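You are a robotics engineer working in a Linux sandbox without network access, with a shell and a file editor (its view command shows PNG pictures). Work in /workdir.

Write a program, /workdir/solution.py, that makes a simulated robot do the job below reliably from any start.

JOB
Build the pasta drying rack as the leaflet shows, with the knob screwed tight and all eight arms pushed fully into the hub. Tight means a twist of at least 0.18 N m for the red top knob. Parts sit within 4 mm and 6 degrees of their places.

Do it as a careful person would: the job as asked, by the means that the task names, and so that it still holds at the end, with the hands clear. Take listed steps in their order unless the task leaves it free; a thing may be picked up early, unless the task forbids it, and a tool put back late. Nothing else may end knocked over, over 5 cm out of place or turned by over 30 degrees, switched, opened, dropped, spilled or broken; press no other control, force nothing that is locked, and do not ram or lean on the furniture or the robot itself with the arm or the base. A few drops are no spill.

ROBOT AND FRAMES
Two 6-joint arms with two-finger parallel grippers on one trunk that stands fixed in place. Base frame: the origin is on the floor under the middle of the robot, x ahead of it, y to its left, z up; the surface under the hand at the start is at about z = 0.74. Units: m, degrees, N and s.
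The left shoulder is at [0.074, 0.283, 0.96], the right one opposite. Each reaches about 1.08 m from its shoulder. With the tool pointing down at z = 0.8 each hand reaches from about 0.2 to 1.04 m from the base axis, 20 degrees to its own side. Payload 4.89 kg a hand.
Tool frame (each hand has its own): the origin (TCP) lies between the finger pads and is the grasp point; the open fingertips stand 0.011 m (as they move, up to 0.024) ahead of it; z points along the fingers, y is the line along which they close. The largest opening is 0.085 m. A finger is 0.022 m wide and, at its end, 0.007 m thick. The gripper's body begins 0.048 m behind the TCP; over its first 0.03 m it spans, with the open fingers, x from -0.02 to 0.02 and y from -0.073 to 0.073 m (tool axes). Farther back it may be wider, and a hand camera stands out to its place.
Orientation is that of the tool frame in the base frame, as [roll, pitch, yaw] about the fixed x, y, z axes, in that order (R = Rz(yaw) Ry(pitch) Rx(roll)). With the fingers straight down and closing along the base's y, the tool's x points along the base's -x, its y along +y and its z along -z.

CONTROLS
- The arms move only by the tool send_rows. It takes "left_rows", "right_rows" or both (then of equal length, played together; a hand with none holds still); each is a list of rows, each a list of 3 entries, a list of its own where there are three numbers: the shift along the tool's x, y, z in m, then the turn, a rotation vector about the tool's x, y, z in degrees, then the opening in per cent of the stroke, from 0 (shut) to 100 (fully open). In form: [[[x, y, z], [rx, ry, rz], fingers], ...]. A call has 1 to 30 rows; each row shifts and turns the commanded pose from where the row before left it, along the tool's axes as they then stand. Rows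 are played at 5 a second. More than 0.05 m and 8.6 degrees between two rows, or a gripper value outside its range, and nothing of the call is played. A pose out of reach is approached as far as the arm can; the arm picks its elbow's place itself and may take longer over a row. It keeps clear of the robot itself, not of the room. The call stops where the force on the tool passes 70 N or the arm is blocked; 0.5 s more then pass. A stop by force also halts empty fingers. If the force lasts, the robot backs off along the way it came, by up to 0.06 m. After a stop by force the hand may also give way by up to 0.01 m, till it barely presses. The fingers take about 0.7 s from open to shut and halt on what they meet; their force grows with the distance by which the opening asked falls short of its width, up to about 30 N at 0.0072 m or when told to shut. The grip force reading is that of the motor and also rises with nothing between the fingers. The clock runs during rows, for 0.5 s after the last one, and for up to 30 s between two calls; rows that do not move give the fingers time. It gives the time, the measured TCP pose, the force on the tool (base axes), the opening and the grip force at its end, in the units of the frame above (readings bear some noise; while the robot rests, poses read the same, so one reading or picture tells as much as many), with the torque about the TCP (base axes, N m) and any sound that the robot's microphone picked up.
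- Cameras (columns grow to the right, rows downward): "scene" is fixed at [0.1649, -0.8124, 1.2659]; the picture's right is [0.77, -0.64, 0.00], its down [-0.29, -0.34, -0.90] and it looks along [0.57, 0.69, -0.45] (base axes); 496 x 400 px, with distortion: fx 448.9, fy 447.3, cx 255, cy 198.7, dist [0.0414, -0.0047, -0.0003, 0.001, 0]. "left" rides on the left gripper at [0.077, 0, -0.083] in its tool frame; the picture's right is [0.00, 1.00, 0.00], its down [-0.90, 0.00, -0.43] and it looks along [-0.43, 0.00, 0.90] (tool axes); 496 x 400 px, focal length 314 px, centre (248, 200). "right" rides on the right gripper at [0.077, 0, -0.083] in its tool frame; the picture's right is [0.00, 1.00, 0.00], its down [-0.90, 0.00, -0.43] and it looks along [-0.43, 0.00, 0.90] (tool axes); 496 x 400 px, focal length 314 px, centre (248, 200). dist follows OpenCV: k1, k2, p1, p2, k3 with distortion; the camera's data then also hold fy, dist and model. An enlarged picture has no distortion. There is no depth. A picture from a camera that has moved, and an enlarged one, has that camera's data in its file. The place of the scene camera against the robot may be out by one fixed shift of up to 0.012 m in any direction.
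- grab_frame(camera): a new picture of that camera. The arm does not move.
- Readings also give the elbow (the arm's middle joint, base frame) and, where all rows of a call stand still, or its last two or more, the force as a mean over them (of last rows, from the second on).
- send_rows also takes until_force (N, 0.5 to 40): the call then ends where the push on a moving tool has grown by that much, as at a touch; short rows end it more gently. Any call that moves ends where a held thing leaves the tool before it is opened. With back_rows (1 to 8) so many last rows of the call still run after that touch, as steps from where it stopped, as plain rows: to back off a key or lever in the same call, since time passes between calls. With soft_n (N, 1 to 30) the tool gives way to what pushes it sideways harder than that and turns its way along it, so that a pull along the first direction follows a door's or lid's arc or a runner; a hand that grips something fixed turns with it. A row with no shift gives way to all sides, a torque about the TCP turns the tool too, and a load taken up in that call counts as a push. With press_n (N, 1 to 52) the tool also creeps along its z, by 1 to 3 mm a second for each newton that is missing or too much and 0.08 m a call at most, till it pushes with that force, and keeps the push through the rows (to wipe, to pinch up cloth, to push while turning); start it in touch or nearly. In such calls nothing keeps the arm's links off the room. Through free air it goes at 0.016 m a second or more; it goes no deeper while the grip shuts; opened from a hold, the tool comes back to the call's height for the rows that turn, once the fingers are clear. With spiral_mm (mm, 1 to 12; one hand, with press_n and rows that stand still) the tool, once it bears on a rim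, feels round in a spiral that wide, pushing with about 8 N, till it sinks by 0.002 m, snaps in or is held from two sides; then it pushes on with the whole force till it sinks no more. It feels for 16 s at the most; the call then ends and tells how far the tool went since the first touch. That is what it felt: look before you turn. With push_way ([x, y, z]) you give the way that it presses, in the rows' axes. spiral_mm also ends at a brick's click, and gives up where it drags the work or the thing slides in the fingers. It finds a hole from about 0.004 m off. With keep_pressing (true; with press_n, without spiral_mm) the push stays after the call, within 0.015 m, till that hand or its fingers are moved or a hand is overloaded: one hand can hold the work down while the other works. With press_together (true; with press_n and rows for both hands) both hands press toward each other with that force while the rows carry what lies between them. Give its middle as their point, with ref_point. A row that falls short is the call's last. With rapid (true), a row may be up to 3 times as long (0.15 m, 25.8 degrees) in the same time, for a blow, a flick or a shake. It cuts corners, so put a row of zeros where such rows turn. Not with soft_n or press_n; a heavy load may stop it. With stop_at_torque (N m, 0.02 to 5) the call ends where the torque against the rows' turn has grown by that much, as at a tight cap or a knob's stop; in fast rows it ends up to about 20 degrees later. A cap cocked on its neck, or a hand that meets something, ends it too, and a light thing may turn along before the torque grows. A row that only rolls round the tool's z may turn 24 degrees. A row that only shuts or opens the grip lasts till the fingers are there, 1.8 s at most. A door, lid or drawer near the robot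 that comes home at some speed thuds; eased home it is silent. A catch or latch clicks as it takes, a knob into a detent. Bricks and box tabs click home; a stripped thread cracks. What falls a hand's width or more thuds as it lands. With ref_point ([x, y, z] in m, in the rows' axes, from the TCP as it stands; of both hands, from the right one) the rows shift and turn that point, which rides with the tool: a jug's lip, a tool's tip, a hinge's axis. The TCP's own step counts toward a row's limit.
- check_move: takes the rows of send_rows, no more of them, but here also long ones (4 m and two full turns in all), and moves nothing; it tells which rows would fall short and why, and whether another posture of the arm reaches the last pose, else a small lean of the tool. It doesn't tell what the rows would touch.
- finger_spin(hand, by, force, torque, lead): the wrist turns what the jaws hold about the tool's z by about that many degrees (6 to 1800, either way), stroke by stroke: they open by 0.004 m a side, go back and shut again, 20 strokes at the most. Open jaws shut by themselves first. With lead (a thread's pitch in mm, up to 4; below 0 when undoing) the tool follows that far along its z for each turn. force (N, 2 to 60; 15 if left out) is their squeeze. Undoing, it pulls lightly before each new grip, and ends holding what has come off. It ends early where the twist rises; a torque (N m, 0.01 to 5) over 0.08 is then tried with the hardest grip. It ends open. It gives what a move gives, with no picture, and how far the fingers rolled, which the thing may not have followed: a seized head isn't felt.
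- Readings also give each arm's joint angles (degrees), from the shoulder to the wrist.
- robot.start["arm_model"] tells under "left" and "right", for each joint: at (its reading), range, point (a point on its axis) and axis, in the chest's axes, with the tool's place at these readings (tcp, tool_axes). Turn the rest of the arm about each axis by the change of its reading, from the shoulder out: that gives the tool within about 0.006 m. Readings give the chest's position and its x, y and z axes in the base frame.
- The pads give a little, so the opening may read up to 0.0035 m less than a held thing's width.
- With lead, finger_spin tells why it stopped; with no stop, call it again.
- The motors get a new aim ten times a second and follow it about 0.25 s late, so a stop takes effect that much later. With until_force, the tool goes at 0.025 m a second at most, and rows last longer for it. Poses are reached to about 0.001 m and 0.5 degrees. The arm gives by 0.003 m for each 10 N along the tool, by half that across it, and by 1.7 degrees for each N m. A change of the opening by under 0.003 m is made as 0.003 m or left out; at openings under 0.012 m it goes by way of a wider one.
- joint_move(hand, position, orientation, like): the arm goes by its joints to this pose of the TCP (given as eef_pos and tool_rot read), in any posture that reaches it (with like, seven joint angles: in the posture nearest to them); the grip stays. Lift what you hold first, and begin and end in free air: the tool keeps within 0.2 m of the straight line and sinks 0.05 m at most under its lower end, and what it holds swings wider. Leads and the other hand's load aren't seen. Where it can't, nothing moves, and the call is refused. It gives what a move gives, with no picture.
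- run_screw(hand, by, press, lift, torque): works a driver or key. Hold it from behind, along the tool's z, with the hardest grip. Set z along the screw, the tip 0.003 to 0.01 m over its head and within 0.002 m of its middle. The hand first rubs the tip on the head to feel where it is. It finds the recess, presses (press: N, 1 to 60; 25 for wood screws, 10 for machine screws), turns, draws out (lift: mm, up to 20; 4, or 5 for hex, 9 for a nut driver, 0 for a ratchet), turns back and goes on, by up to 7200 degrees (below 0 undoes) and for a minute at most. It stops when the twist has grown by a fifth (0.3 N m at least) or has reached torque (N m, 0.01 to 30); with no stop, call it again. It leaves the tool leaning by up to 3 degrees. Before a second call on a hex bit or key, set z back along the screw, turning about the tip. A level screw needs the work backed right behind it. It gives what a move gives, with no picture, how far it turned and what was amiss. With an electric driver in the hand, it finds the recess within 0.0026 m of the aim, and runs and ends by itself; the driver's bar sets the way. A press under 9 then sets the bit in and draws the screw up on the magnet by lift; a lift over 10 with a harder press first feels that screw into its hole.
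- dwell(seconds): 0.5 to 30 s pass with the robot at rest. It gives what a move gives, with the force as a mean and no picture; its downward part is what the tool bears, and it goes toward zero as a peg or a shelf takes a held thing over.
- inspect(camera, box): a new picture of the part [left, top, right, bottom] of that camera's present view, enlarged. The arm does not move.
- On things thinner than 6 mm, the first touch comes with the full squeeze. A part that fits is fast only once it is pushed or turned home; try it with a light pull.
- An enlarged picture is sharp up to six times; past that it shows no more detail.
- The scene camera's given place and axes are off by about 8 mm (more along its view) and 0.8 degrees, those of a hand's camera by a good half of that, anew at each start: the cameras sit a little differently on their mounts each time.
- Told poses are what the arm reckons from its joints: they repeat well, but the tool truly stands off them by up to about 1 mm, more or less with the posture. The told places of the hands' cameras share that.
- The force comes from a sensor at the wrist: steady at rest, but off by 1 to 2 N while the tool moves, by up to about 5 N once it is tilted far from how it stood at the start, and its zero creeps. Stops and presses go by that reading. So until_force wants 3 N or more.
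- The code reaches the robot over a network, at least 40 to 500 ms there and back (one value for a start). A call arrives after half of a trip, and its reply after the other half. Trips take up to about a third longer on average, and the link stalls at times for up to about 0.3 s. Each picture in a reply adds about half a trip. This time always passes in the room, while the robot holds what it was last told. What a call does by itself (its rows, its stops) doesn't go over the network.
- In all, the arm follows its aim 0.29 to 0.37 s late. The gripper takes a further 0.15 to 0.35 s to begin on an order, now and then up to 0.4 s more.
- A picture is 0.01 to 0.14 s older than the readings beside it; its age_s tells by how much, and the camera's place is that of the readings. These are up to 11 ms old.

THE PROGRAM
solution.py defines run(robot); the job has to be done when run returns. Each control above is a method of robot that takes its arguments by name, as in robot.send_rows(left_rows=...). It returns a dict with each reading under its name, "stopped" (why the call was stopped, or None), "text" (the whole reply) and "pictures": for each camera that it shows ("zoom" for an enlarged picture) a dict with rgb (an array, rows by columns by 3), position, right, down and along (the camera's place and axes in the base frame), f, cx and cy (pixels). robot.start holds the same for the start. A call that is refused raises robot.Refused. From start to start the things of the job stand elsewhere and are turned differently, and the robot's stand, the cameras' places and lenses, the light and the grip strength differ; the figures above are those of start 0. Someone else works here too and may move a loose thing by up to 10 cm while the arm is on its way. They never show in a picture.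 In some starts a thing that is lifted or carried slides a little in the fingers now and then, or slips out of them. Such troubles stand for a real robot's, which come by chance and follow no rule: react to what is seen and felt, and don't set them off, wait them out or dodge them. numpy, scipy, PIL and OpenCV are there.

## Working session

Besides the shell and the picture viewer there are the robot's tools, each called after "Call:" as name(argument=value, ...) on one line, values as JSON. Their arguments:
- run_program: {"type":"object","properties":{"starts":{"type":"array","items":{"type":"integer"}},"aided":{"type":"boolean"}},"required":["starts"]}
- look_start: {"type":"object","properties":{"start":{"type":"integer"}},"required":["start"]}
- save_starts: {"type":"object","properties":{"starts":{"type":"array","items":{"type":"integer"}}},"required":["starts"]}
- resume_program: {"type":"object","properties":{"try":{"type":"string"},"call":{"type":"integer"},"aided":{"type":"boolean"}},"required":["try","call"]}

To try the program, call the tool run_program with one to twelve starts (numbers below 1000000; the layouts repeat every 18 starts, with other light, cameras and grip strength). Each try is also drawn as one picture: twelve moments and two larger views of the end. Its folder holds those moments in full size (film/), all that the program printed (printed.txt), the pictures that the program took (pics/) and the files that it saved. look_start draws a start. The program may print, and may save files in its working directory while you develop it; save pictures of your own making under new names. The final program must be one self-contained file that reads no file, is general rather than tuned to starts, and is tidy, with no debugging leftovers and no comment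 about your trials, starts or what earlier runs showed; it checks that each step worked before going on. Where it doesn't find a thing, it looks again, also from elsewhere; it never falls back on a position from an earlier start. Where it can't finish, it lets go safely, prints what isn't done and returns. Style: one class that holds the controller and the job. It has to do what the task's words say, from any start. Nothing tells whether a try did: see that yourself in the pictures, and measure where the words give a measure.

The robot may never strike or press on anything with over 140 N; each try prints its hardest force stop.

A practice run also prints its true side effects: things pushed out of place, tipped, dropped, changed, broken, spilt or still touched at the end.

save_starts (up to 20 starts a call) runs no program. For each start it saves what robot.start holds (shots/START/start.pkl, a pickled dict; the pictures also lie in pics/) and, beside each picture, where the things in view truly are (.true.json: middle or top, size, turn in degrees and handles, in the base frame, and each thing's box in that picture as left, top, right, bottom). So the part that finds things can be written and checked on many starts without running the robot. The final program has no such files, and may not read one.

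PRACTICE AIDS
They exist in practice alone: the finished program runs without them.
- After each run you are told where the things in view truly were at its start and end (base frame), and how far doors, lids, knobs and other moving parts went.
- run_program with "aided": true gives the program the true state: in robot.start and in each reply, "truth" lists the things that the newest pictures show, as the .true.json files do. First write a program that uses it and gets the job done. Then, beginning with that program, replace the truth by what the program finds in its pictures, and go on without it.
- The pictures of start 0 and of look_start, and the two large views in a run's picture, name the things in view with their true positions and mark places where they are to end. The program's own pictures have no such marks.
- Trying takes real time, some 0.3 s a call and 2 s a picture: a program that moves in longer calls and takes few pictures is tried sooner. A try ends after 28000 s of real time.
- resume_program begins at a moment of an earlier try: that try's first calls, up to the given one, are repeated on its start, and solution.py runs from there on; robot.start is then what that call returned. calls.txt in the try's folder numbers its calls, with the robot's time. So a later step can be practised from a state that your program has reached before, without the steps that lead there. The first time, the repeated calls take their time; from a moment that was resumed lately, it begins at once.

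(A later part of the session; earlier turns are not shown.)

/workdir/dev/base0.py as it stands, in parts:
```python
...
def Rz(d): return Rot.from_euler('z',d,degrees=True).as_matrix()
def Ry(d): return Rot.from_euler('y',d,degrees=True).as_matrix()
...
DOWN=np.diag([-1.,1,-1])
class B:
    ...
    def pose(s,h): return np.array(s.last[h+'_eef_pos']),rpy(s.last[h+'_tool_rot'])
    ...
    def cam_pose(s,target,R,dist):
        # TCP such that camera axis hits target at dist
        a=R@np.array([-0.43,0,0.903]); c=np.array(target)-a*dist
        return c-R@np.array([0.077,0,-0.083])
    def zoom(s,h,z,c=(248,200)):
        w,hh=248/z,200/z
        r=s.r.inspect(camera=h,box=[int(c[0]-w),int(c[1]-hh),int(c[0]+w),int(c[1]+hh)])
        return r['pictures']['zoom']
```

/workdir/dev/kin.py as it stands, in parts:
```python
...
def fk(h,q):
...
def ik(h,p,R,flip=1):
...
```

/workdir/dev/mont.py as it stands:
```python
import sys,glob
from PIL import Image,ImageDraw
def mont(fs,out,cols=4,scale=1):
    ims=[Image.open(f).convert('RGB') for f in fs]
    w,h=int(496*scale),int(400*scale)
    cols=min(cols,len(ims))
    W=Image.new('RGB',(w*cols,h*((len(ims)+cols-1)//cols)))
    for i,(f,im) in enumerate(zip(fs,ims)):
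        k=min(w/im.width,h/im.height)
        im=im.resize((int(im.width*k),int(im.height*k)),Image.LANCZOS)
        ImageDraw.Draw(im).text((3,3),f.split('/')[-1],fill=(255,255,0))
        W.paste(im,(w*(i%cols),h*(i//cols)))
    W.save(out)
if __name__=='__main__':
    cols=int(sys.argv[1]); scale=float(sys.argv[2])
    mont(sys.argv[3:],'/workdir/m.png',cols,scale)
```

Call:
run_program(starts=[0])

```text
start 0: the program ran to its end; ended at 113 s after 103 calls; force stops 0; side effects: none; picture: runs/004_start0/film.png
truly, at the start (base frame, m): lower rack foot middle [0.763, -0.024, 0.754], turned -92.0 degrees; upper rack foot middle [0.748, -0.51, 0.754], turned 85.0 degrees; turned rack post middle [0.908, -0.195, 0.757], turned 162.0 degrees; red rack hub middle [0.579, -0.216, 0.754], turned -94.0 degrees; wooden collar middle [0.687, -0.308, 0.746], turned 136.0 degrees; drying arm middle [0.725, 0.362, 0.761], turned 180.0 degrees; drying arm middle [0.772, 0.43, 0.746], turned -23.0 degrees; drying arm middle [0.578, 0.08, 0.746], turned -52.0 degrees; drying arm middle [0.891, 0.017, 0.746], turned -143.0 degrees; drying arm middle [0.725, 0.234, 0.761], turned 180.0 degrees; drying arm middle [0.666, -0.076, 0.746], turned -127.0 degrees; drying arm middle [0.661, 0.33, 0.757], turned -179.0 degrees; drying arm middle [0.725, 0.138, 0.761], turned 180.0 degrees; red top knob middle [0.752, -0.212, 0.755], turned 79.0 degrees
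truly, at the end (base frame, m): lower rack foot middle [0.763, -0.024, 0.754], turned -92.0 degrees; upper rack foot middle [0.748, -0.51, 0.754], turned 85.0 degrees; turned rack post middle [0.908, -0.195, 0.757], turned 162.0 degrees; red rack hub middle [0.579, -0.216, 0.754], turned -94.0 degrees; wooden collar middle [0.687, -0.308, 0.746], turned 136.0 degrees; drying arm middle [0.725, 0.362, 0.761], turned 180.0 degrees; drying arm middle [0.772, 0.43, 0.746], turned -23.0 degrees; drying arm middle [0.578, 0.08, 0.746], turned -52.0 degrees; drying arm middle [0.891, 0.017, 0.746], turned -143.0 degrees; drying arm middle [0.725, 0.234, 0.761], turned 180.0 degrees; drying arm middle [0.666, -0.076, 0.746], turned -127.0 degrees; drying arm middle [0.661, 0.33, 0.757], turned -179.0 degrees; drying arm middle [0.725, 0.138, 0.761], turned 180.0 degrees; red top knob middle [0.752, -0.212, 0.755], turned 79.0 degrees
9] None [] 2.9
post fk err [-0.2 -0.1 -0.1] [-0.1 -0.   0.   0.3  0.5 -0.3  0.1]
go right [ 0.7387 -0.6165  0.8534] err [-1.   0.8 -1.2] [ 0.6 -0.3  0. ] F [1.4, 1.0, -0.8] None [] 1.4
up fk err [0.5 0.4 0.3] [ 0.1  0.2  0.  -0.7 -0.8  0.4  0. ]
go right [ 0.7387 -0.6165  0.8534] err [ 0.  -0.2 -0.2] [-0.4 -0.   0. ] F [1.0, 0.8, -1.2] None [] 0.6
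up fk err [ 0.1 -0.7 -0.3] [-0.  -0.3  0.   0.5  0.5 -0.2  0.1]
go right [ 0.7475 -0.5152  0.8999] err [ 0.2 -0.1  0. ] [0.17 0.1  0.2 ] F [0.2, -0.4, -0.3] None [] 1.2
up fk err [0.  0.4 0.5] [-0.1  0.1  0.  -0.1 -0.2 -0.1 -0.1]
go right [ 0.6561 -0.024   0.8534] err [-0.8  0.2  0.4] [ 0.04 -0.1  -0.08] F [-0.1, 1.0, -0.4] None [] 2.2
low fk err [ 0.  -0.7 -0.7] [-0.   0.   0.  -0.2 -0.1 -0.   0.1]
go right [ 0.6561 -0.024   0.8534] err [ 0.1 -0.7  0.4] [-0.01 -0.1  -0.16] F [0.2, 0.8, -0.6] None [] 0.7
low fk err [-0.3  0.6  0. ] [-0.   0.   0.  -0.1 -0.1 -0.   0.2]
go right [ 0.754  -0.024   0.8516] err [ 0.3  0.4 -0.5] [-0.2  0.1  0. ] F [-0.4, 0.8, 0.1] None [] 1.3
low fk err [-0.1  0.5 -0.1] [ 0.1 -0.1  0.   0.1 -0.   0.3  0.1]
go right [ 0.6536 -0.1418  0.791 ] err [-0.8  0.2  0.6] [-0.13 -0.1   0.09] F [0.7, 0.2, -0.8] None [] 1.3
arm fk err [ 0.2 -0.   0.3] [-0.1  0.1  0.  -0.1 -0.1 -0.1 -0.1]
go right [ 0.7258 -0.0459  0.791 ] err [ 0.5  0.1 -0.1] [ 0.2 -0.1  0. ] F [0.5, -0.2, -0.8] None [] 1.0
arm fk err [-0.1  0.3  0.5] [-0.   0.   0.   0.  -0.1 -0.1 -0.1]
go right [ 0.7072 -0.0214  0.8161] err [-0.4 -0.2 -0. ] [ 0.05 -0.   -0.3 ] F [0.7, 0.3, 0.1] None [] 2.4
arm fk err [0.1 0.5 0.6] [-0.   0.   0.   0.   0.1 -0.   0.4]
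go right [ 0.6897 -0.0939  0.791 ] err [-0.   0.3 -0.2] [-0.1   0.1   0.28] F [0.8, 0.2, -0.7] None [] 2.1
arm fk err [ 0.6 -0.5  0.2] [ 0.  -0.   0.   0.1  0.   0.1 -0.3]
go right [ 0.6  -0.1   1.05] err [-0.7 -0.7 -0.1] [-0.3 -0.3 -0. ] F [0.1, 1.0, -0.2] None [] 1.6
go left [0.62 0.25 0.92] err [-0.1  0.  -0.2] [-0.1  0.1  0. ] F [-0.5, 0.2, 0.3] None [] 1.1
go right [ 0.62   -0.0584  1.0584] err [0.2 0.1 0.4] [ 0.16 -0.    0.15] F [2.2, 0.5, -1.2] None [] 2.7
hand fk err [-0.  -0.5 -0.1] [ 0.   0.1  0.  -0.1 -0.3 -0.  -0.3]
go left [0.62 0.25 0.92] err [-0.1  0.  -0.4] [-0.1  0.  -0.1] F [-1.0, 0.0, 0.3] None [] 2.1
go right [ 0.62   -0.0584  1.0584] err [ 0.3  0.1 -0.7] [-0.27  0.   -0.1 ] F [1.7, 0.4, -0.6] None [] 0.6
hand fk err [ 0.1 -0.3  0.6] [ 0.  -0.1  0.   0.3  0.7  0.1  0.7]
go right [ 0.6  -0.1   1.05] err [-0.5  0.6  0.7] [0.2 0.  0.2] F [0.5, 0.6, -0.6] None [] 2.3
```

```bash
cd /workdir; ls runs/004_start0; fs=(runs/004_start0/pics/*zoom.png); echo ${#fs[@]}; python3 dev/mont.py 4 1 ${fs[@]:13:12}; cp m.png m1.png;  python3 dev/mont.py 4 1 ${fs[@]:25:8} ${fs[0]} ${fs[8]} ${fs[7]}; head -30 runs/004_start0/printed.txt
```

```text
calls.txt
film
film.png
log.pkl
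pics
printed.txt
solution.py
33
go right [ 0.5786 -0.216   0.8395] err [0.5 0.6 0.1] [-0.1  0.  -0. ] F [0.1, 0.6, -0.5] None [] 1.5
hub fk err [-0.7 -0.1 -0.3] [-0.  -0.   0.  -0.  -0.1  0.  -0. ]
go right [ 0.5788 -0.2163  0.8395] err [-0.5  0.4  0.1] [ 0.  -0.1 -0. ] F [0.8, 0.7, 0.0] None [] 1.6
hub fk err [ 0.4 -0.2  0.6] [ 0.   0.1  0.  -0.1 -0.1  0.1 -0.1]
go right [ 0.5792 -0.2163  0.8395] err [ 0.1 -1.1  0.1] [-0.  -0.1 -0.2] F [0.6, 0.4, -0.6] None [] 1.7
hub fk err [ 0.1 -0.   0. ] [ 0.1  0.   0.  -0.   0.   0.   0.2]
go right [ 0.5956 -0.1872  0.8323] err [ 0.5 -0.1 -0.1] [ 0.04  0.4  -0.09] F [-0.4, -0.9, 0.9] None [] 1.8
hub fk err [0.2 0.5 0.6] [-0.1 -0.2  0.   0.4  0.4 -0.3 -0.1]
go right [ 0.6123 -0.216   0.8323] err [-0.6  0.  -0.1] [-0.1  0.1  0. ] F [0.8, -0.9, -0.4] None [] 1.6
hub fk err [-0.3 -0.1 -0.5] [ 0.   0.   0.  -0.2 -0.   0.2 -0. ]
go right [ 0.5788 -0.2157  0.8395] err [ 0.2  0.2 -0. ] [-0.2  0.1  0.1] F [0.4, 0.9, -0.4] None [] 1.9
hub fk err [ 0.2 -0.   0.2] [ 0.1  0.   0.  -0.1 -0.3  0.2 -0. ]
go right [ 0.5792 -0.2157  0.8395] err [-0.1  0.1 -0. ] [-0. -0.  0.] F [0.3, 0.2, -0.7] None [] 1.7
hub fk err [-0.1  0.  -0.2] [-0.  -0.   0.   0.   0.1  0.   0.1]
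go right [ 0.5581 -0.1798  0.8486] err [-0.4  0.1  0.2] [ 0.1 -0.1  0. ] F [0.6, 0.5, -0.7] None [] 1.8
hub fk err [ 0.2  0.4 -0.3] [-0.1 -0.   0.   0.   0.1 -0.1 -0.2]
go right [ 0.5296 -0.216   0.8447] err [ 0.5 -0.2  0.7] [-0.03 -0.1  -0.27] F [0.2, 1.3, -0.3] None [] 1.7
hub fk err [-0.3 -0.3  0.1] [ 0.   0.1  0.  -0.   0.  -0.   0.3]
go right [ 0.5141 -0.216   0.975 ] err [-0.5 -0.7 -0.6] [-0.3 -0.   0.2] F [0.1, 0.3, -0.8] None [] 1.1
hub fk err [0.2 0.5 0.5] [ 0.2  0.1  0.  -0.1 -0.   0.3 -0. ]
go right [ 0.579  -0.2809  0.975 ] err [0.7 0.5 0.2] [ 0.   0.2 -0.3] F [0.2, 0.8, -0.7] None [] 2.1
hub fk err [-0.3  0.2 -0.6] [-0.1 -0.2  0.   0.1  0.1 -0.1  0.1]
go right [ 0.579  -0.1511  0.975 ] err [  0.5 -60.2   0.7] [-3.10e-01  1.00e-02  8.65e+01] F [0.9, -0.5, -1.0] None [] 2.2
hub fk err [-0.4 -0.2 -0.5] [ 6.000e+00  3.300e+00  0.000e+00 -4.200e+00 -1.000e+00 -2.000e-01
  2.794e+02]
go right [ 0.611  -0.216   0.9823] err [-32.2   5.4  -6.6] [-38.56  -1.43 172.46] F [0.7, 0.0, -0.4] None [] 0.6
hub fk err [-0.1 -0.1  0.6] [ -2.1  16.6   0.  -26.9 -35.5  -2.8 180.7]
go right [ 0.6451 -0.212   0.8554] err [-65.6   2.4 120.4] [ 53.23   1.06 167.89] F [0.3, 0.5, -0.7] None [] 0.6
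knob fk err [ 0.1 -0.4 -0.3] [  0.8  15.7   0.   20.6  71.2   4.8 183.1]
go right [ 0.743  -0.212   0.8536] err [-163.9    3.6  121.1] [ -0.35  -1.37 176.1 ] F [0.3, 0.2, -0.2] None [] 0.6
```

View /workdir/m1.png

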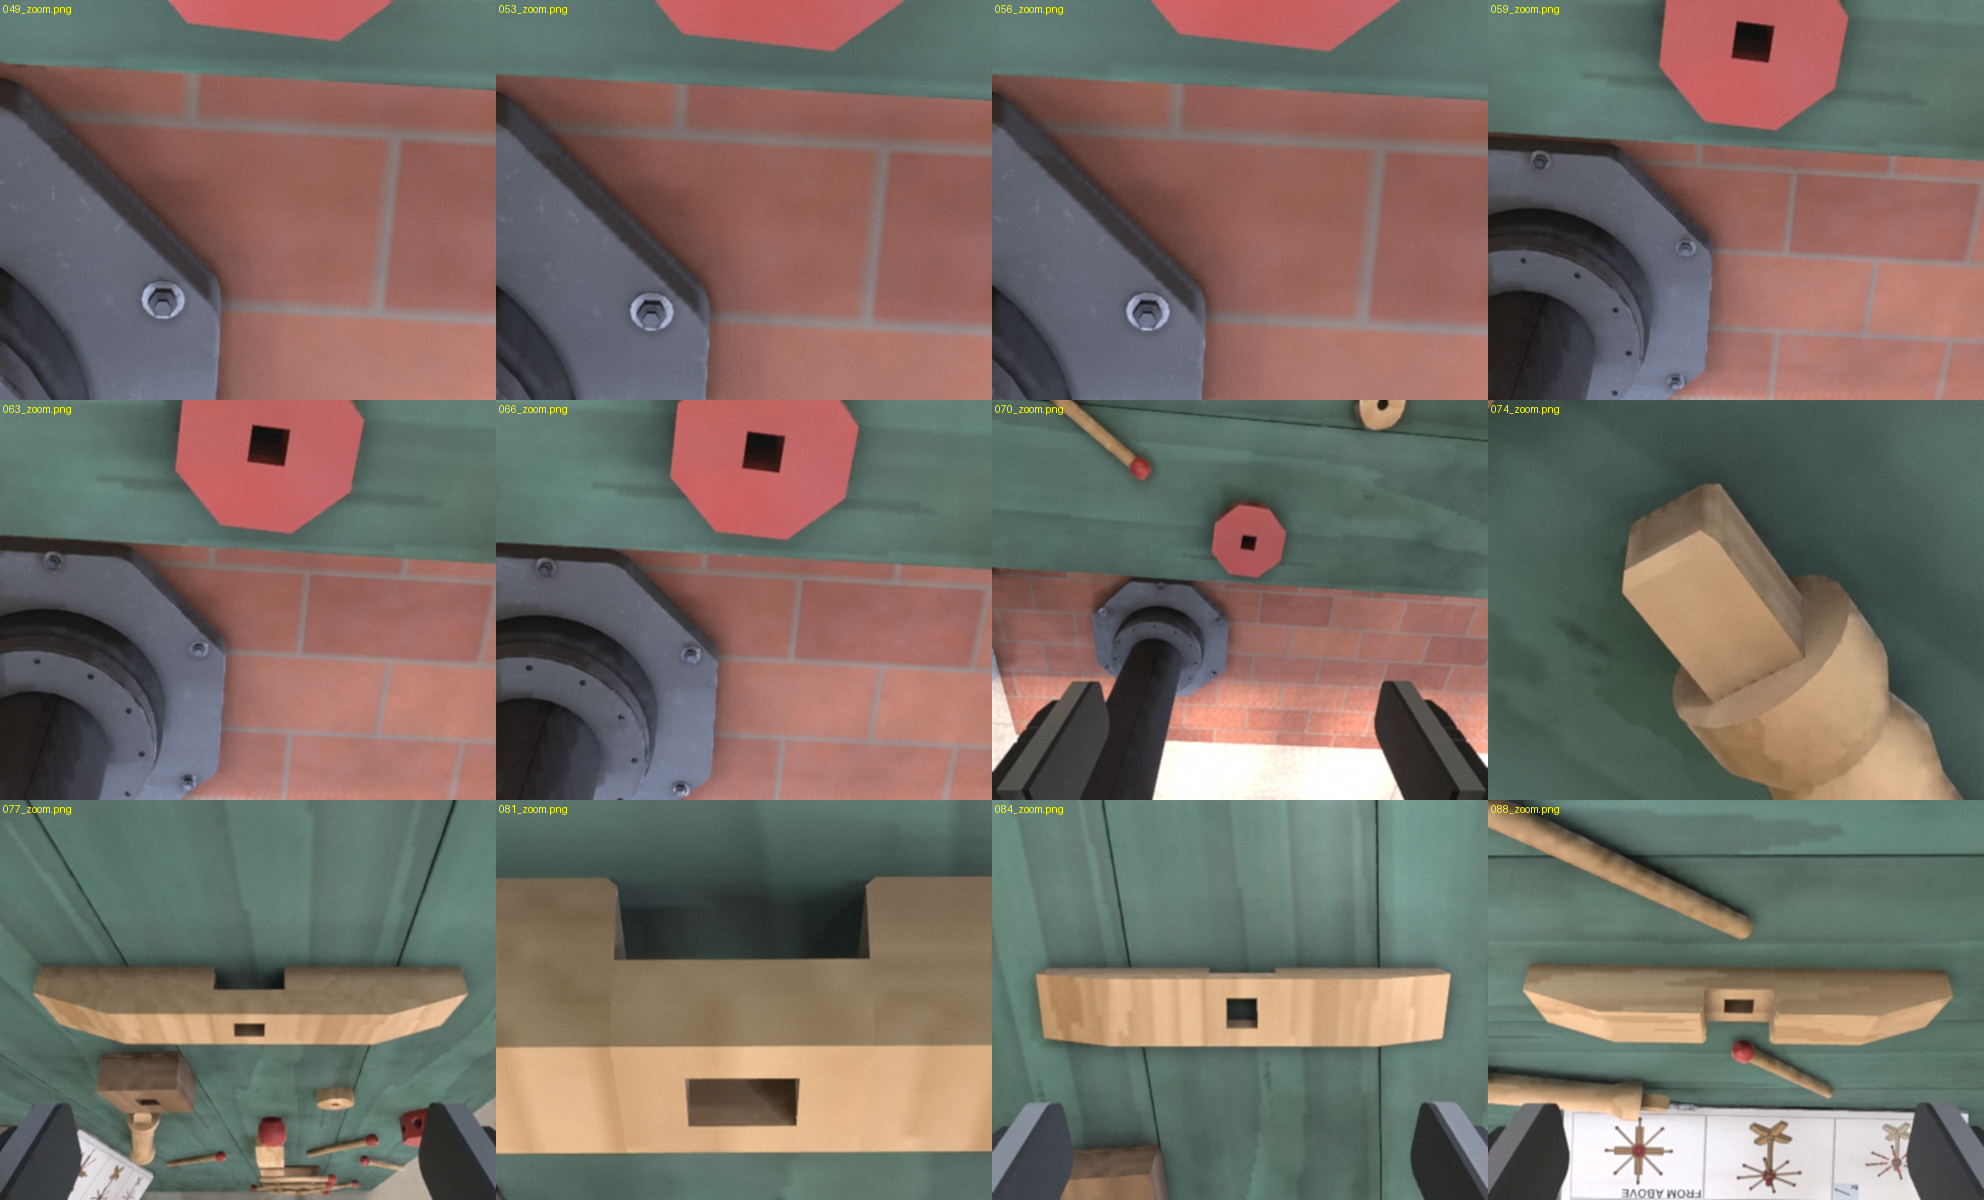

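View /workdir/m.png

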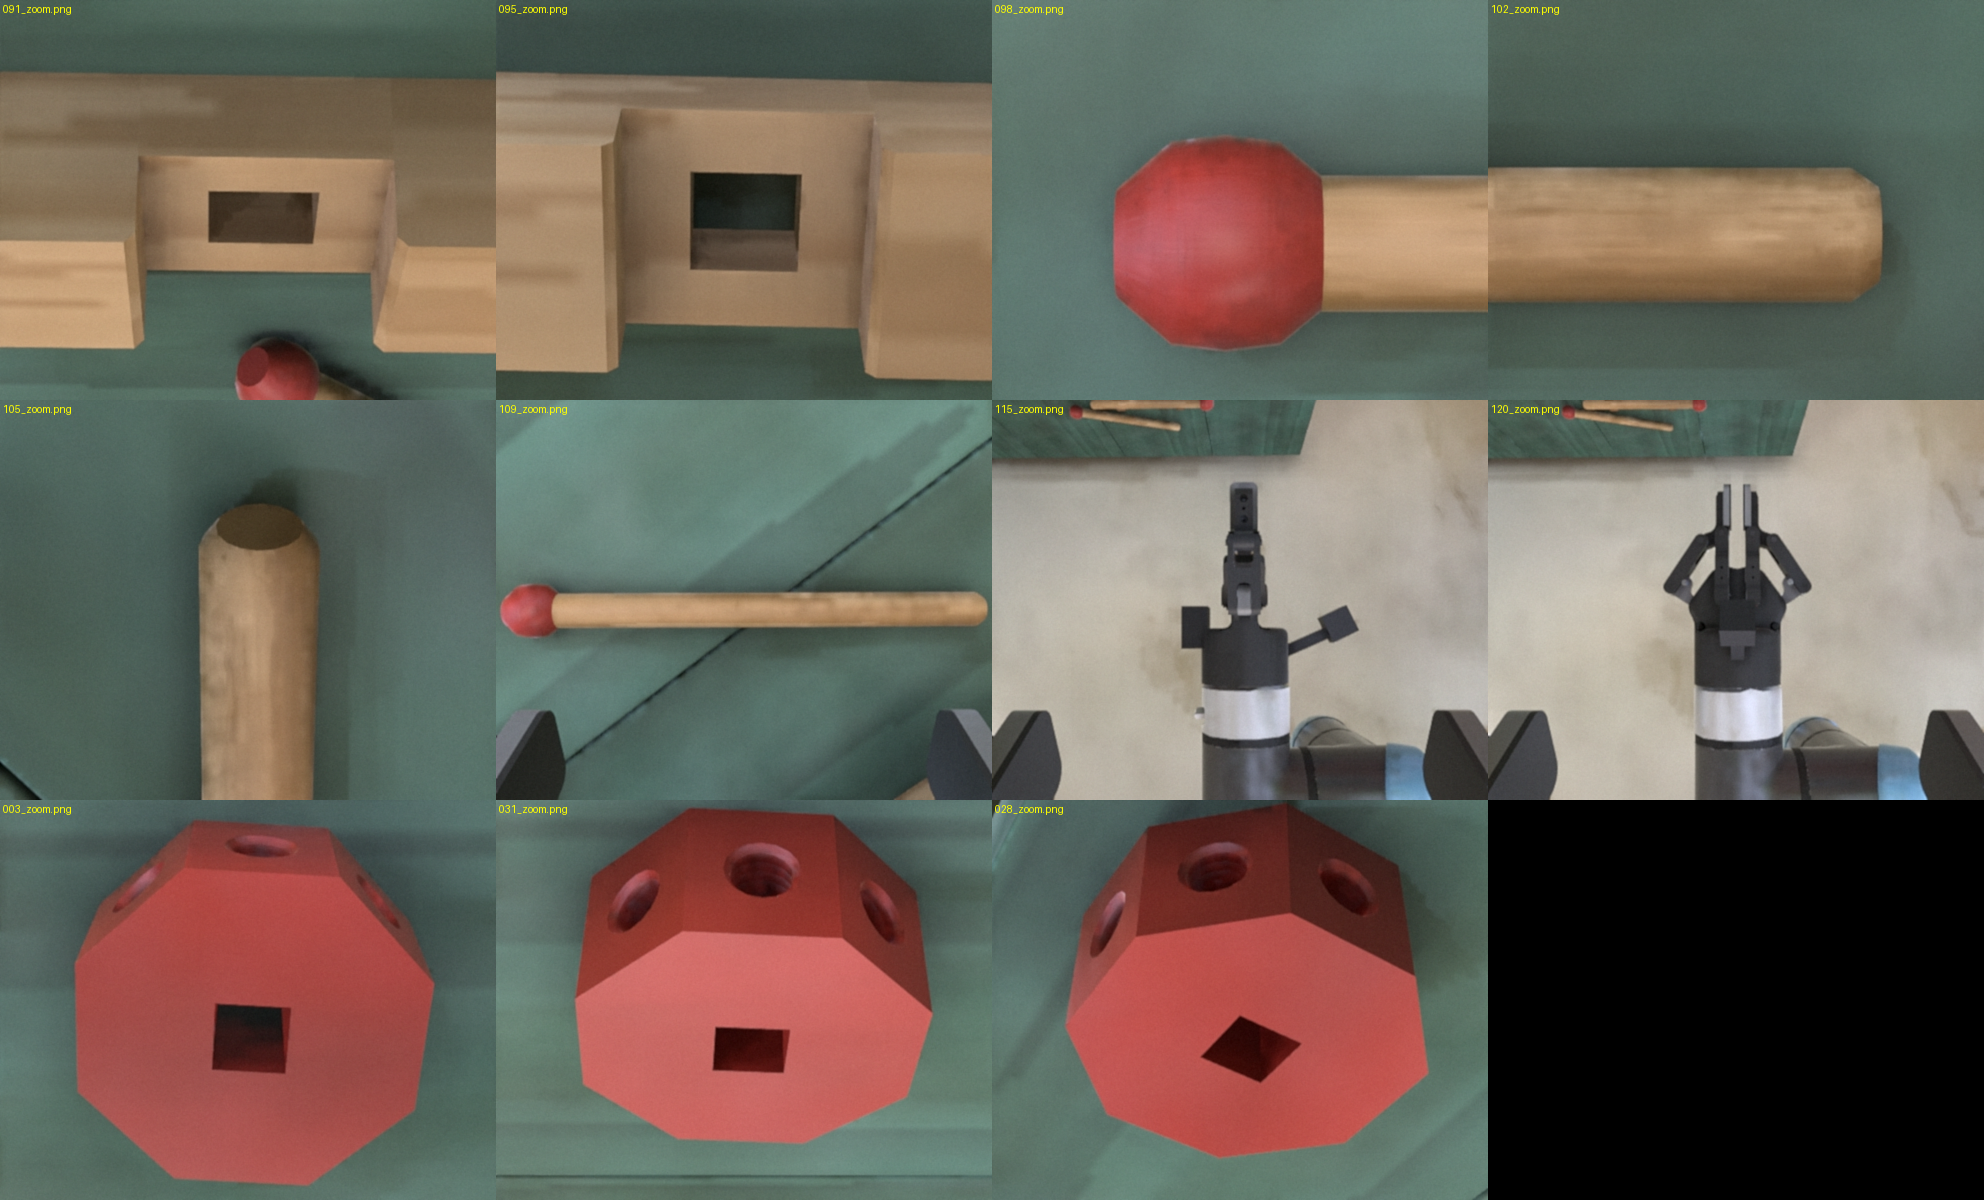

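```bash
cd /workdir; cat > dev/base1.py <<'E'
class B2(B):
    def goj(s,h,p,R,g=None):
        p=np.array(p,float); p0,R0=s.pose(h); q0=ik(h,p0,R0); q1=ik(h,p,R)
        g=s.grip[h] if g is None else g; s.grip[h]=g
        n=1
        while True:
            P=[(p0+(p-p0)*i/n,fk(h,q0+(q1-q0)*i/n)[1]) for i in range(n+1)]
            rows=[[list(map(float,a[1].T@(b[0]-a[0]))),list(map(float,Rot.from_matrix(a[1].T@b[1]).as_rotvec(degrees=True))),g] for a,b in zip(P,P[1:])]
            if all(np.linalg.norm(r[0])<0.048 and np.linalg.norm(r[1])<8.4 for r in rows): break
            n+=1
        for i in range(0,len(rows),30): s.last=s.r.send_rows(**{h+'_rows':rows[i:i+30]})
        q,Q=s.pose(h)
        print('go',h,np.round(p,4),'err',np.round((q-p)*1000,1),np.round(Rot.from_matrix(R.T@Q).as_rotvec(degrees=True),2),s.last['stopped'])
E
cat > dev/e3.py <<'E'
def run(robot):
    b=B2(robot)
    def view(h,t,yaw,tilt,dist,z,tag):
        R=Rz(yaw)@DOWN@Ry(tilt); p=b.cam_pose(t,R,dist)
        q=ik(h,p,R)
        if q is None or q[3]<12: print('unreach',tag,yaw,tilt); return
        b.goj(h,p,R); p1=b.pose(h)[0]
        pic=b.zoom(h,z); 
        b.last=robot.dwell(seconds=0.5); print('settle',np.round((b.pose(h)[0]-p1)*1000,1))
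        b.log.append((tag,h,pic,{k:v for k,v in b.last.items() if k not in('pictures','text')}))
    view('right',[0.752,-0.212,0.756],0,-35,0.25,6,'knob')
    view('right',[0.752,-0.212,0.756],0,0,0.2,6,'knob')
    view('right',[0.687,-0.308,0.746],0,-35,0.25,6,'collar')
    a=np.array([np.cos(np.radians(72)),np.sin(np.radians(72)),0]); c=np.array([0.908,-0.195,0.757])
    for s in (-0.105,0,0.105):
        view('right',c+s*a,-18,-10,0.2,2.8,'post')
    view('right',c,-18,-10,0.25,1.1,'post')
    view('right',c+0.12*a,-60,-20,0.2,4,'post')
    view('right',c-0.12*a,40,-10,0.2,4,'post')
    view('right',[0.84,-0.38,0.76],0,-10,0.25,2,'block')
    b.goj('right',[0.6,-0.2,1.0],DOWN)
    for d in [0]*5+[0.0003]*8+[-0.0003]*8+[0.003]*3:
        b.last=robot.send_rows(right_rows=[[[d,0,0],[0,0,0],100]])
        print(d,b.last['right_eef_pos'],b.last['right_tool_rot'],b.last['time_s'])
    b.last=robot.send_rows(right_rows=[[[0,0,0],[0,0,0],0]]); print(b.last['right_opening'],b.last['right_gripper_force'],b.last['time_s'])
    for g in (12,30,50,70,100):
        b.last=robot.send_rows(right_rows=[[[0,0,0],[0,0,0],g]]); print(g,b.last['right_opening'],b.last['right_gripper_force'],b.last['time_s'])
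    pickle.dump(b.log,open('log.pkl','wb'))
E
cat dev/base0.py dev/kin.py dev/base1.py dev/e3.py > solution.py
```

```text
(no output)
```

Call:
run_program(starts=[0])

```text
start 0: the program ran to its end; ended at 58 s after 58 calls; force stops 0; side effects: none; picture: runs/005_start0/film.png
truly, at the start (base frame, m): lower rack foot middle [0.763, -0.024, 0.754], turned -92.0 degrees; upper rack foot middle [0.748, -0.51, 0.754], turned 85.0 degrees; turned rack post middle [0.908, -0.195, 0.757], turned 162.0 degrees; red rack hub middle [0.579, -0.216, 0.754], turned -94.0 degrees; wooden collar middle [0.687, -0.308, 0.746], turned 136.0 degrees; drying arm middle [0.725, 0.362, 0.761], turned 180.0 degrees; drying arm middle [0.772, 0.43, 0.746], turned -23.0 degrees; drying arm middle [0.578, 0.08, 0.746], turned -52.0 degrees; drying arm middle [0.891, 0.017, 0.746], turned -143.0 degrees; drying arm middle [0.725, 0.234, 0.761], turned 180.0 degrees; drying arm middle [0.666, -0.076, 0.746], turned -127.0 degrees; drying arm middle [0.661, 0.33, 0.757], turned -179.0 degrees; drying arm middle [0.725, 0.138, 0.761], turned 180.0 degrees; red top knob middle [0.752, -0.212, 0.755], turned 79.0 degrees
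truly, at the end (base frame, m): lower rack foot middle [0.763, -0.024, 0.754], turned -92.0 degrees; upper rack foot middle [0.748, -0.51, 0.754], turned 85.0 degrees; turned rack post middle [0.908, -0.195, 0.757], turned 162.0 degrees; red rack hub middle [0.579, -0.216, 0.754], turned -94.0 degrees; wooden collar middle [0.687, -0.308, 0.746], turned 136.0 degrees; drying arm middle [0.725, 0.362, 0.761], turned 180.0 degrees; drying arm middle [0.772, 0.43, 0.746], turned -23.0 degrees; drying arm middle [0.578, 0.08, 0.746], turned -52.0 degrees; drying arm middle [0.891, 0.017, 0.746], turned -143.0 degrees; drying arm middle [0.725, 0.234, 0.761], turned 180.0 degrees; drying arm middle [0.666, -0.076, 0.746], turned -127.0 degrees; drying arm middle [0.661, 0.33, 0.757], turned -179.0 degrees; drying arm middle [0.725, 0.138, 0.761], turned 180.0 degrees; red top knob middle [0.752, -0.212, 0.755], turned 79.0 degrees
 -0.212   0.8554] err [ 0.1 -0.3  0.3] [-0.13  0.1   0.25] None
settle [ 0.   0.3 -0.5]
go right [ 0.743  -0.212   0.8536] err [-0.3  0.3  0.5] [-0.2  0.1 -0.1] None
settle [ 0.  -0.1  0.1]
go right [ 0.5801 -0.308   0.8454] err [-0.3 -0.3  0.1] [ 0.2 -0.1  0. ] None
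settle [0.5 0.1 0.1]
go right [ 0.851  -0.2869  0.8516] err [-0.9  0.4  0.1] [ 0.3 -0.   0. ] None
settle [ 0.  -0.2  0. ]
go right [ 0.8835 -0.187   0.8516] err [ 0.1  0.3 -0.3] [-0.28  0.2   0.1 ] None
settle [-0.1 -0.1  0. ]
go right [ 0.9159 -0.0872  0.8516] err [ 0.2  0.2 -0.3] [ 0.21 -0.   -0.49] None
settle [ 0.  -0.1 -0.2]
go right [ 0.8559 -0.1781  0.8923] err [0.1 0.3 0.2] [ 0.12 -0.1   0.1 ] None
settle [ 0.1  0.2 -0.1]
unreach post -60 -20
go right [ 0.8511 -0.3257  0.8516] err [-0.6  0.2 -0.3] [-0.18 -0.1   0.1 ] None
settle [ 0.  -0.1 -0.1]
go right [ 0.7852 -0.38    0.8953] err [-0.2  0.   0.2] [-0.1 -0.1 -0. ] None
settle [ 0.1 -0.1  0. ]
go right [ 0.6 -0.2  1. ] err [-0.4  0.3 -0.7] [ 0.2 -0.1  0.1] None
0 [0.6, -0.1998, 0.9994] [-179.9, -0.1, 179.9] 28.3
0 [0.6, -0.1997, 0.9994] [-179.9, -0.1, 179.9] 29.2
0 [0.6, -0.1998, 0.9994] [-179.9, -0.1, 179.9] 30.1
0 [0.6, -0.1998, 0.9994] [-179.9, -0.1, 179.9] 31.1
0 [0.6, -0.1997, 0.9994] [-179.9, -0.1, 179.9] 32.0
0.0003 [0.6, -0.1998, 0.9994] [-179.9, -0.1, 179.9] 33.0
0.0003 [0.6, -0.1998, 0.9994] [-179.9, -0.1, 179.9] 33.9
0.0003 [0.5994, -0.2005, 0.9995] [-179.9, -0.1, 179.9] 34.8
0.0003 [0.5995, -0.2004, 0.9995] [-179.9, -0.1, 179.9] 35.7
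0.0003 [0.5986, -0.1995, 0.9995] [-179.9, -0.1, 179.9] 36.6
0.0003 [0.5987, -0.1996, 0.9995] [-179.9, -0.1, 179.9] 37.5
0.0003 [0.5987, -0.1996, 0.9995] [-179.9, -0.1, 179.9] 38.5
0.0003 [0.5979, -0.2004, 0.9993] [-179.9, -0.1, 179.9] 39.4
-0.0003 [0.5979, -0.2004, 0.9994] [-179.9, -0.1, 179.9] 40.3
-0.0003 [0.5986, -0.1999, 0.9995] [-179.9, -0.1, 179.9] 41.2
-0.0003 [0.5986, -0.2, 0.9995] [-179.9, -0.1, 179.9] 42.1
-0.0003 [0.5986, -0.2, 0.9995] [-179.9, -0.1, 179.9] 43.1
-0.0003 [0.5997, -0.1997, 0.9996] [-179.9, -0.1, 179.9] 44.0
-0.0003 [0.5996, -0.1997, 0.9997] [-179.9, -0.1, 179.9] 44.9
-0.0003 [0.5996, -0.1997, 0.9996] [-179.9, -0.1, 179.9] 45.8
-0.0003 [0.6003, -0.2004, 0.9998] [-179.9, -0.1, 179.9] 46.7
0.003 [0.5972, -0.1995, 0.9996] [-179.9, -0.1, 179.9] 47.6
0.003 [0.5944, -0.1998, 0.9995] [-179.9, -0.1, 179.9] 48.6
0.003 [0.5915, -0.1999, 0.9995] [-179.9, -0.1, 179.9] 49.5
0.0 24.2 51.2
12 0.0099 0.1 52.5
30 0.026 0.2 53.8
50 0.0428 0.1 55.2
70 0.06 0.1 56.5
100 0.0849 0.0 58.0
```

```bash
cd /workdir; d=$(ls -d runs/* | tail -1); cat $d/printed.txt; python3 dev/mont.py 4 1 $d/pics/*zoom.png
```

```text
go right [ 0.6451 -0.212   0.8554] err [ 0.1 -0.3  0.3] [-0.13  0.1   0.25] None
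settle [ 0.   0.3 -0.5]
go right [ 0.743  -0.212   0.8536] err [-0.3  0.3  0.5] [-0.2  0.1 -0.1] None
settle [ 0.  -0.1  0.1]
go right [ 0.5801 -0.308   0.8454] err [-0.3 -0.3  0.1] [ 0.2 -0.1  0. ] None
settle [0.5 0.1 0.1]
go right [ 0.851  -0.2869  0.8516] err [-0.9  0.4  0.1] [ 0.3 -0.   0. ] None
settle [ 0.  -0.2  0. ]
go right [ 0.8835 -0.187   0.8516] err [ 0.1  0.3 -0.3] [-0.28  0.2   0.1 ] None
settle [-0.1 -0.1  0. ]
go right [ 0.9159 -0.0872  0.8516] err [ 0.2  0.2 -0.3] [ 0.21 -0.   -0.49] None
settle [ 0.  -0.1 -0.2]
go right [ 0.8559 -0.1781  0.8923] err [0.1 0.3 0.2] [ 0.12 -0.1   0.1 ] None
settle [ 0.1  0.2 -0.1]
unreach post -60 -20
go right [ 0.8511 -0.3257  0.8516] err [-0.6  0.2 -0.3] [-0.18 -0.1   0.1 ] None
settle [ 0.  -0.1 -0.1]
go right [ 0.7852 -0.38    0.8953] err [-0.2  0.   0.2] [-0.1 -0.1 -0. ] None
settle [ 0.1 -0.1  0. ]
go right [ 0.6 -0.2  1. ] err [-0.4  0.3 -0.7] [ 0.2 -0.1  0.1] None
0 [0.6, -0.1998, 0.9994] [-179.9, -0.1, 179.9] 28.3
0 [0.6, -0.1997, 0.9994] [-179.9, -0.1, 179.9] 29.2
0 [0.6, -0.1998, 0.9994] [-179.9, -0.1, 179.9] 30.1
0 [0.6, -0.1998, 0.9994] [-179.9, -0.1, 179.9] 31.1
0 [0.6, -0.1997, 0.9994] [-179.9, -0.1, 179.9] 32.0
0.0003 [0.6, -0.1998, 0.9994] [-179.9, -0.1, 179.9] 33.0
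0.0003 [0.6, -0.1998, 0.9994] [-179.9, -0.1, 179.9] 33.9
0.0003 [0.5994, -0.2005, 0.9995] [-179.9, -0.1, 179.9] 34.8
0.0003 [0.5995, -0.2004, 0.9995] [-179.9, -0.1, 179.9] 35.7
0.0003 [0.5986, -0.1995, 0.9995] [-179.9, -0.1, 179.9] 36.6
0.0003 [0.5987, -0.1996, 0.9995] [-179.9, -0.1, 179.9] 37.5
0.0003 [0.5987, -0.1996, 0.9995] [-179.9, -0.1, 179.9] 38.5
0.0003 [0.5979, -0.2004, 0.9993] [-179.9, -0.1, 179.9] 39.4
-0.0003 [0.5979, -0.2004, 0.9994] [-179.9, -0.1, 179.9] 40.3
-0.0003 [0.5986, -0.1999, 0.9995] [-179.9, -0.1, 179.9] 41.2
-0.0003 [0.5986, -0.2, 0.9995] [-179.9, -0.1, 179.9] 42.1
-0.0003 [0.5986, -0.2, 0.9995] [-179.9, -0.1, 179.9] 43.1
-0.0003 [0.5997, -0.1997, 0.9996] [-179.9, -0.1, 179.9] 44.0
-0.0003 [0.5996, -0.1997, 0.9997] [-179.9, -0.1, 179.9] 44.9
-0.0003 [0.5996, -0.1997, 0.9996] [-179.9, -0.1, 179.9] 45.8
-0.0003 [0.6003, -0.2004, 0.9998] [-179.9, -0.1, 179.9] 46.7
0.003 [0.5972, -0.1995, 0.9996] [-179.9, -0.1, 179.9] 47.6
0.003 [0.5944, -0.1998, 0.9995] [-179.9, -0.1, 179.9] 48.6
0.003 [0.5915, -0.1999, 0.9995] [-179.9, -0.1, 179.9] 49.5
0.0 24.2 51.2
12 0.0099 0.1 52.5
30 0.026 0.2 53.8
50 0.0428 0.1 55.2
70 0.06 0.1 56.5
100 0.0849 0.0 58.0
```

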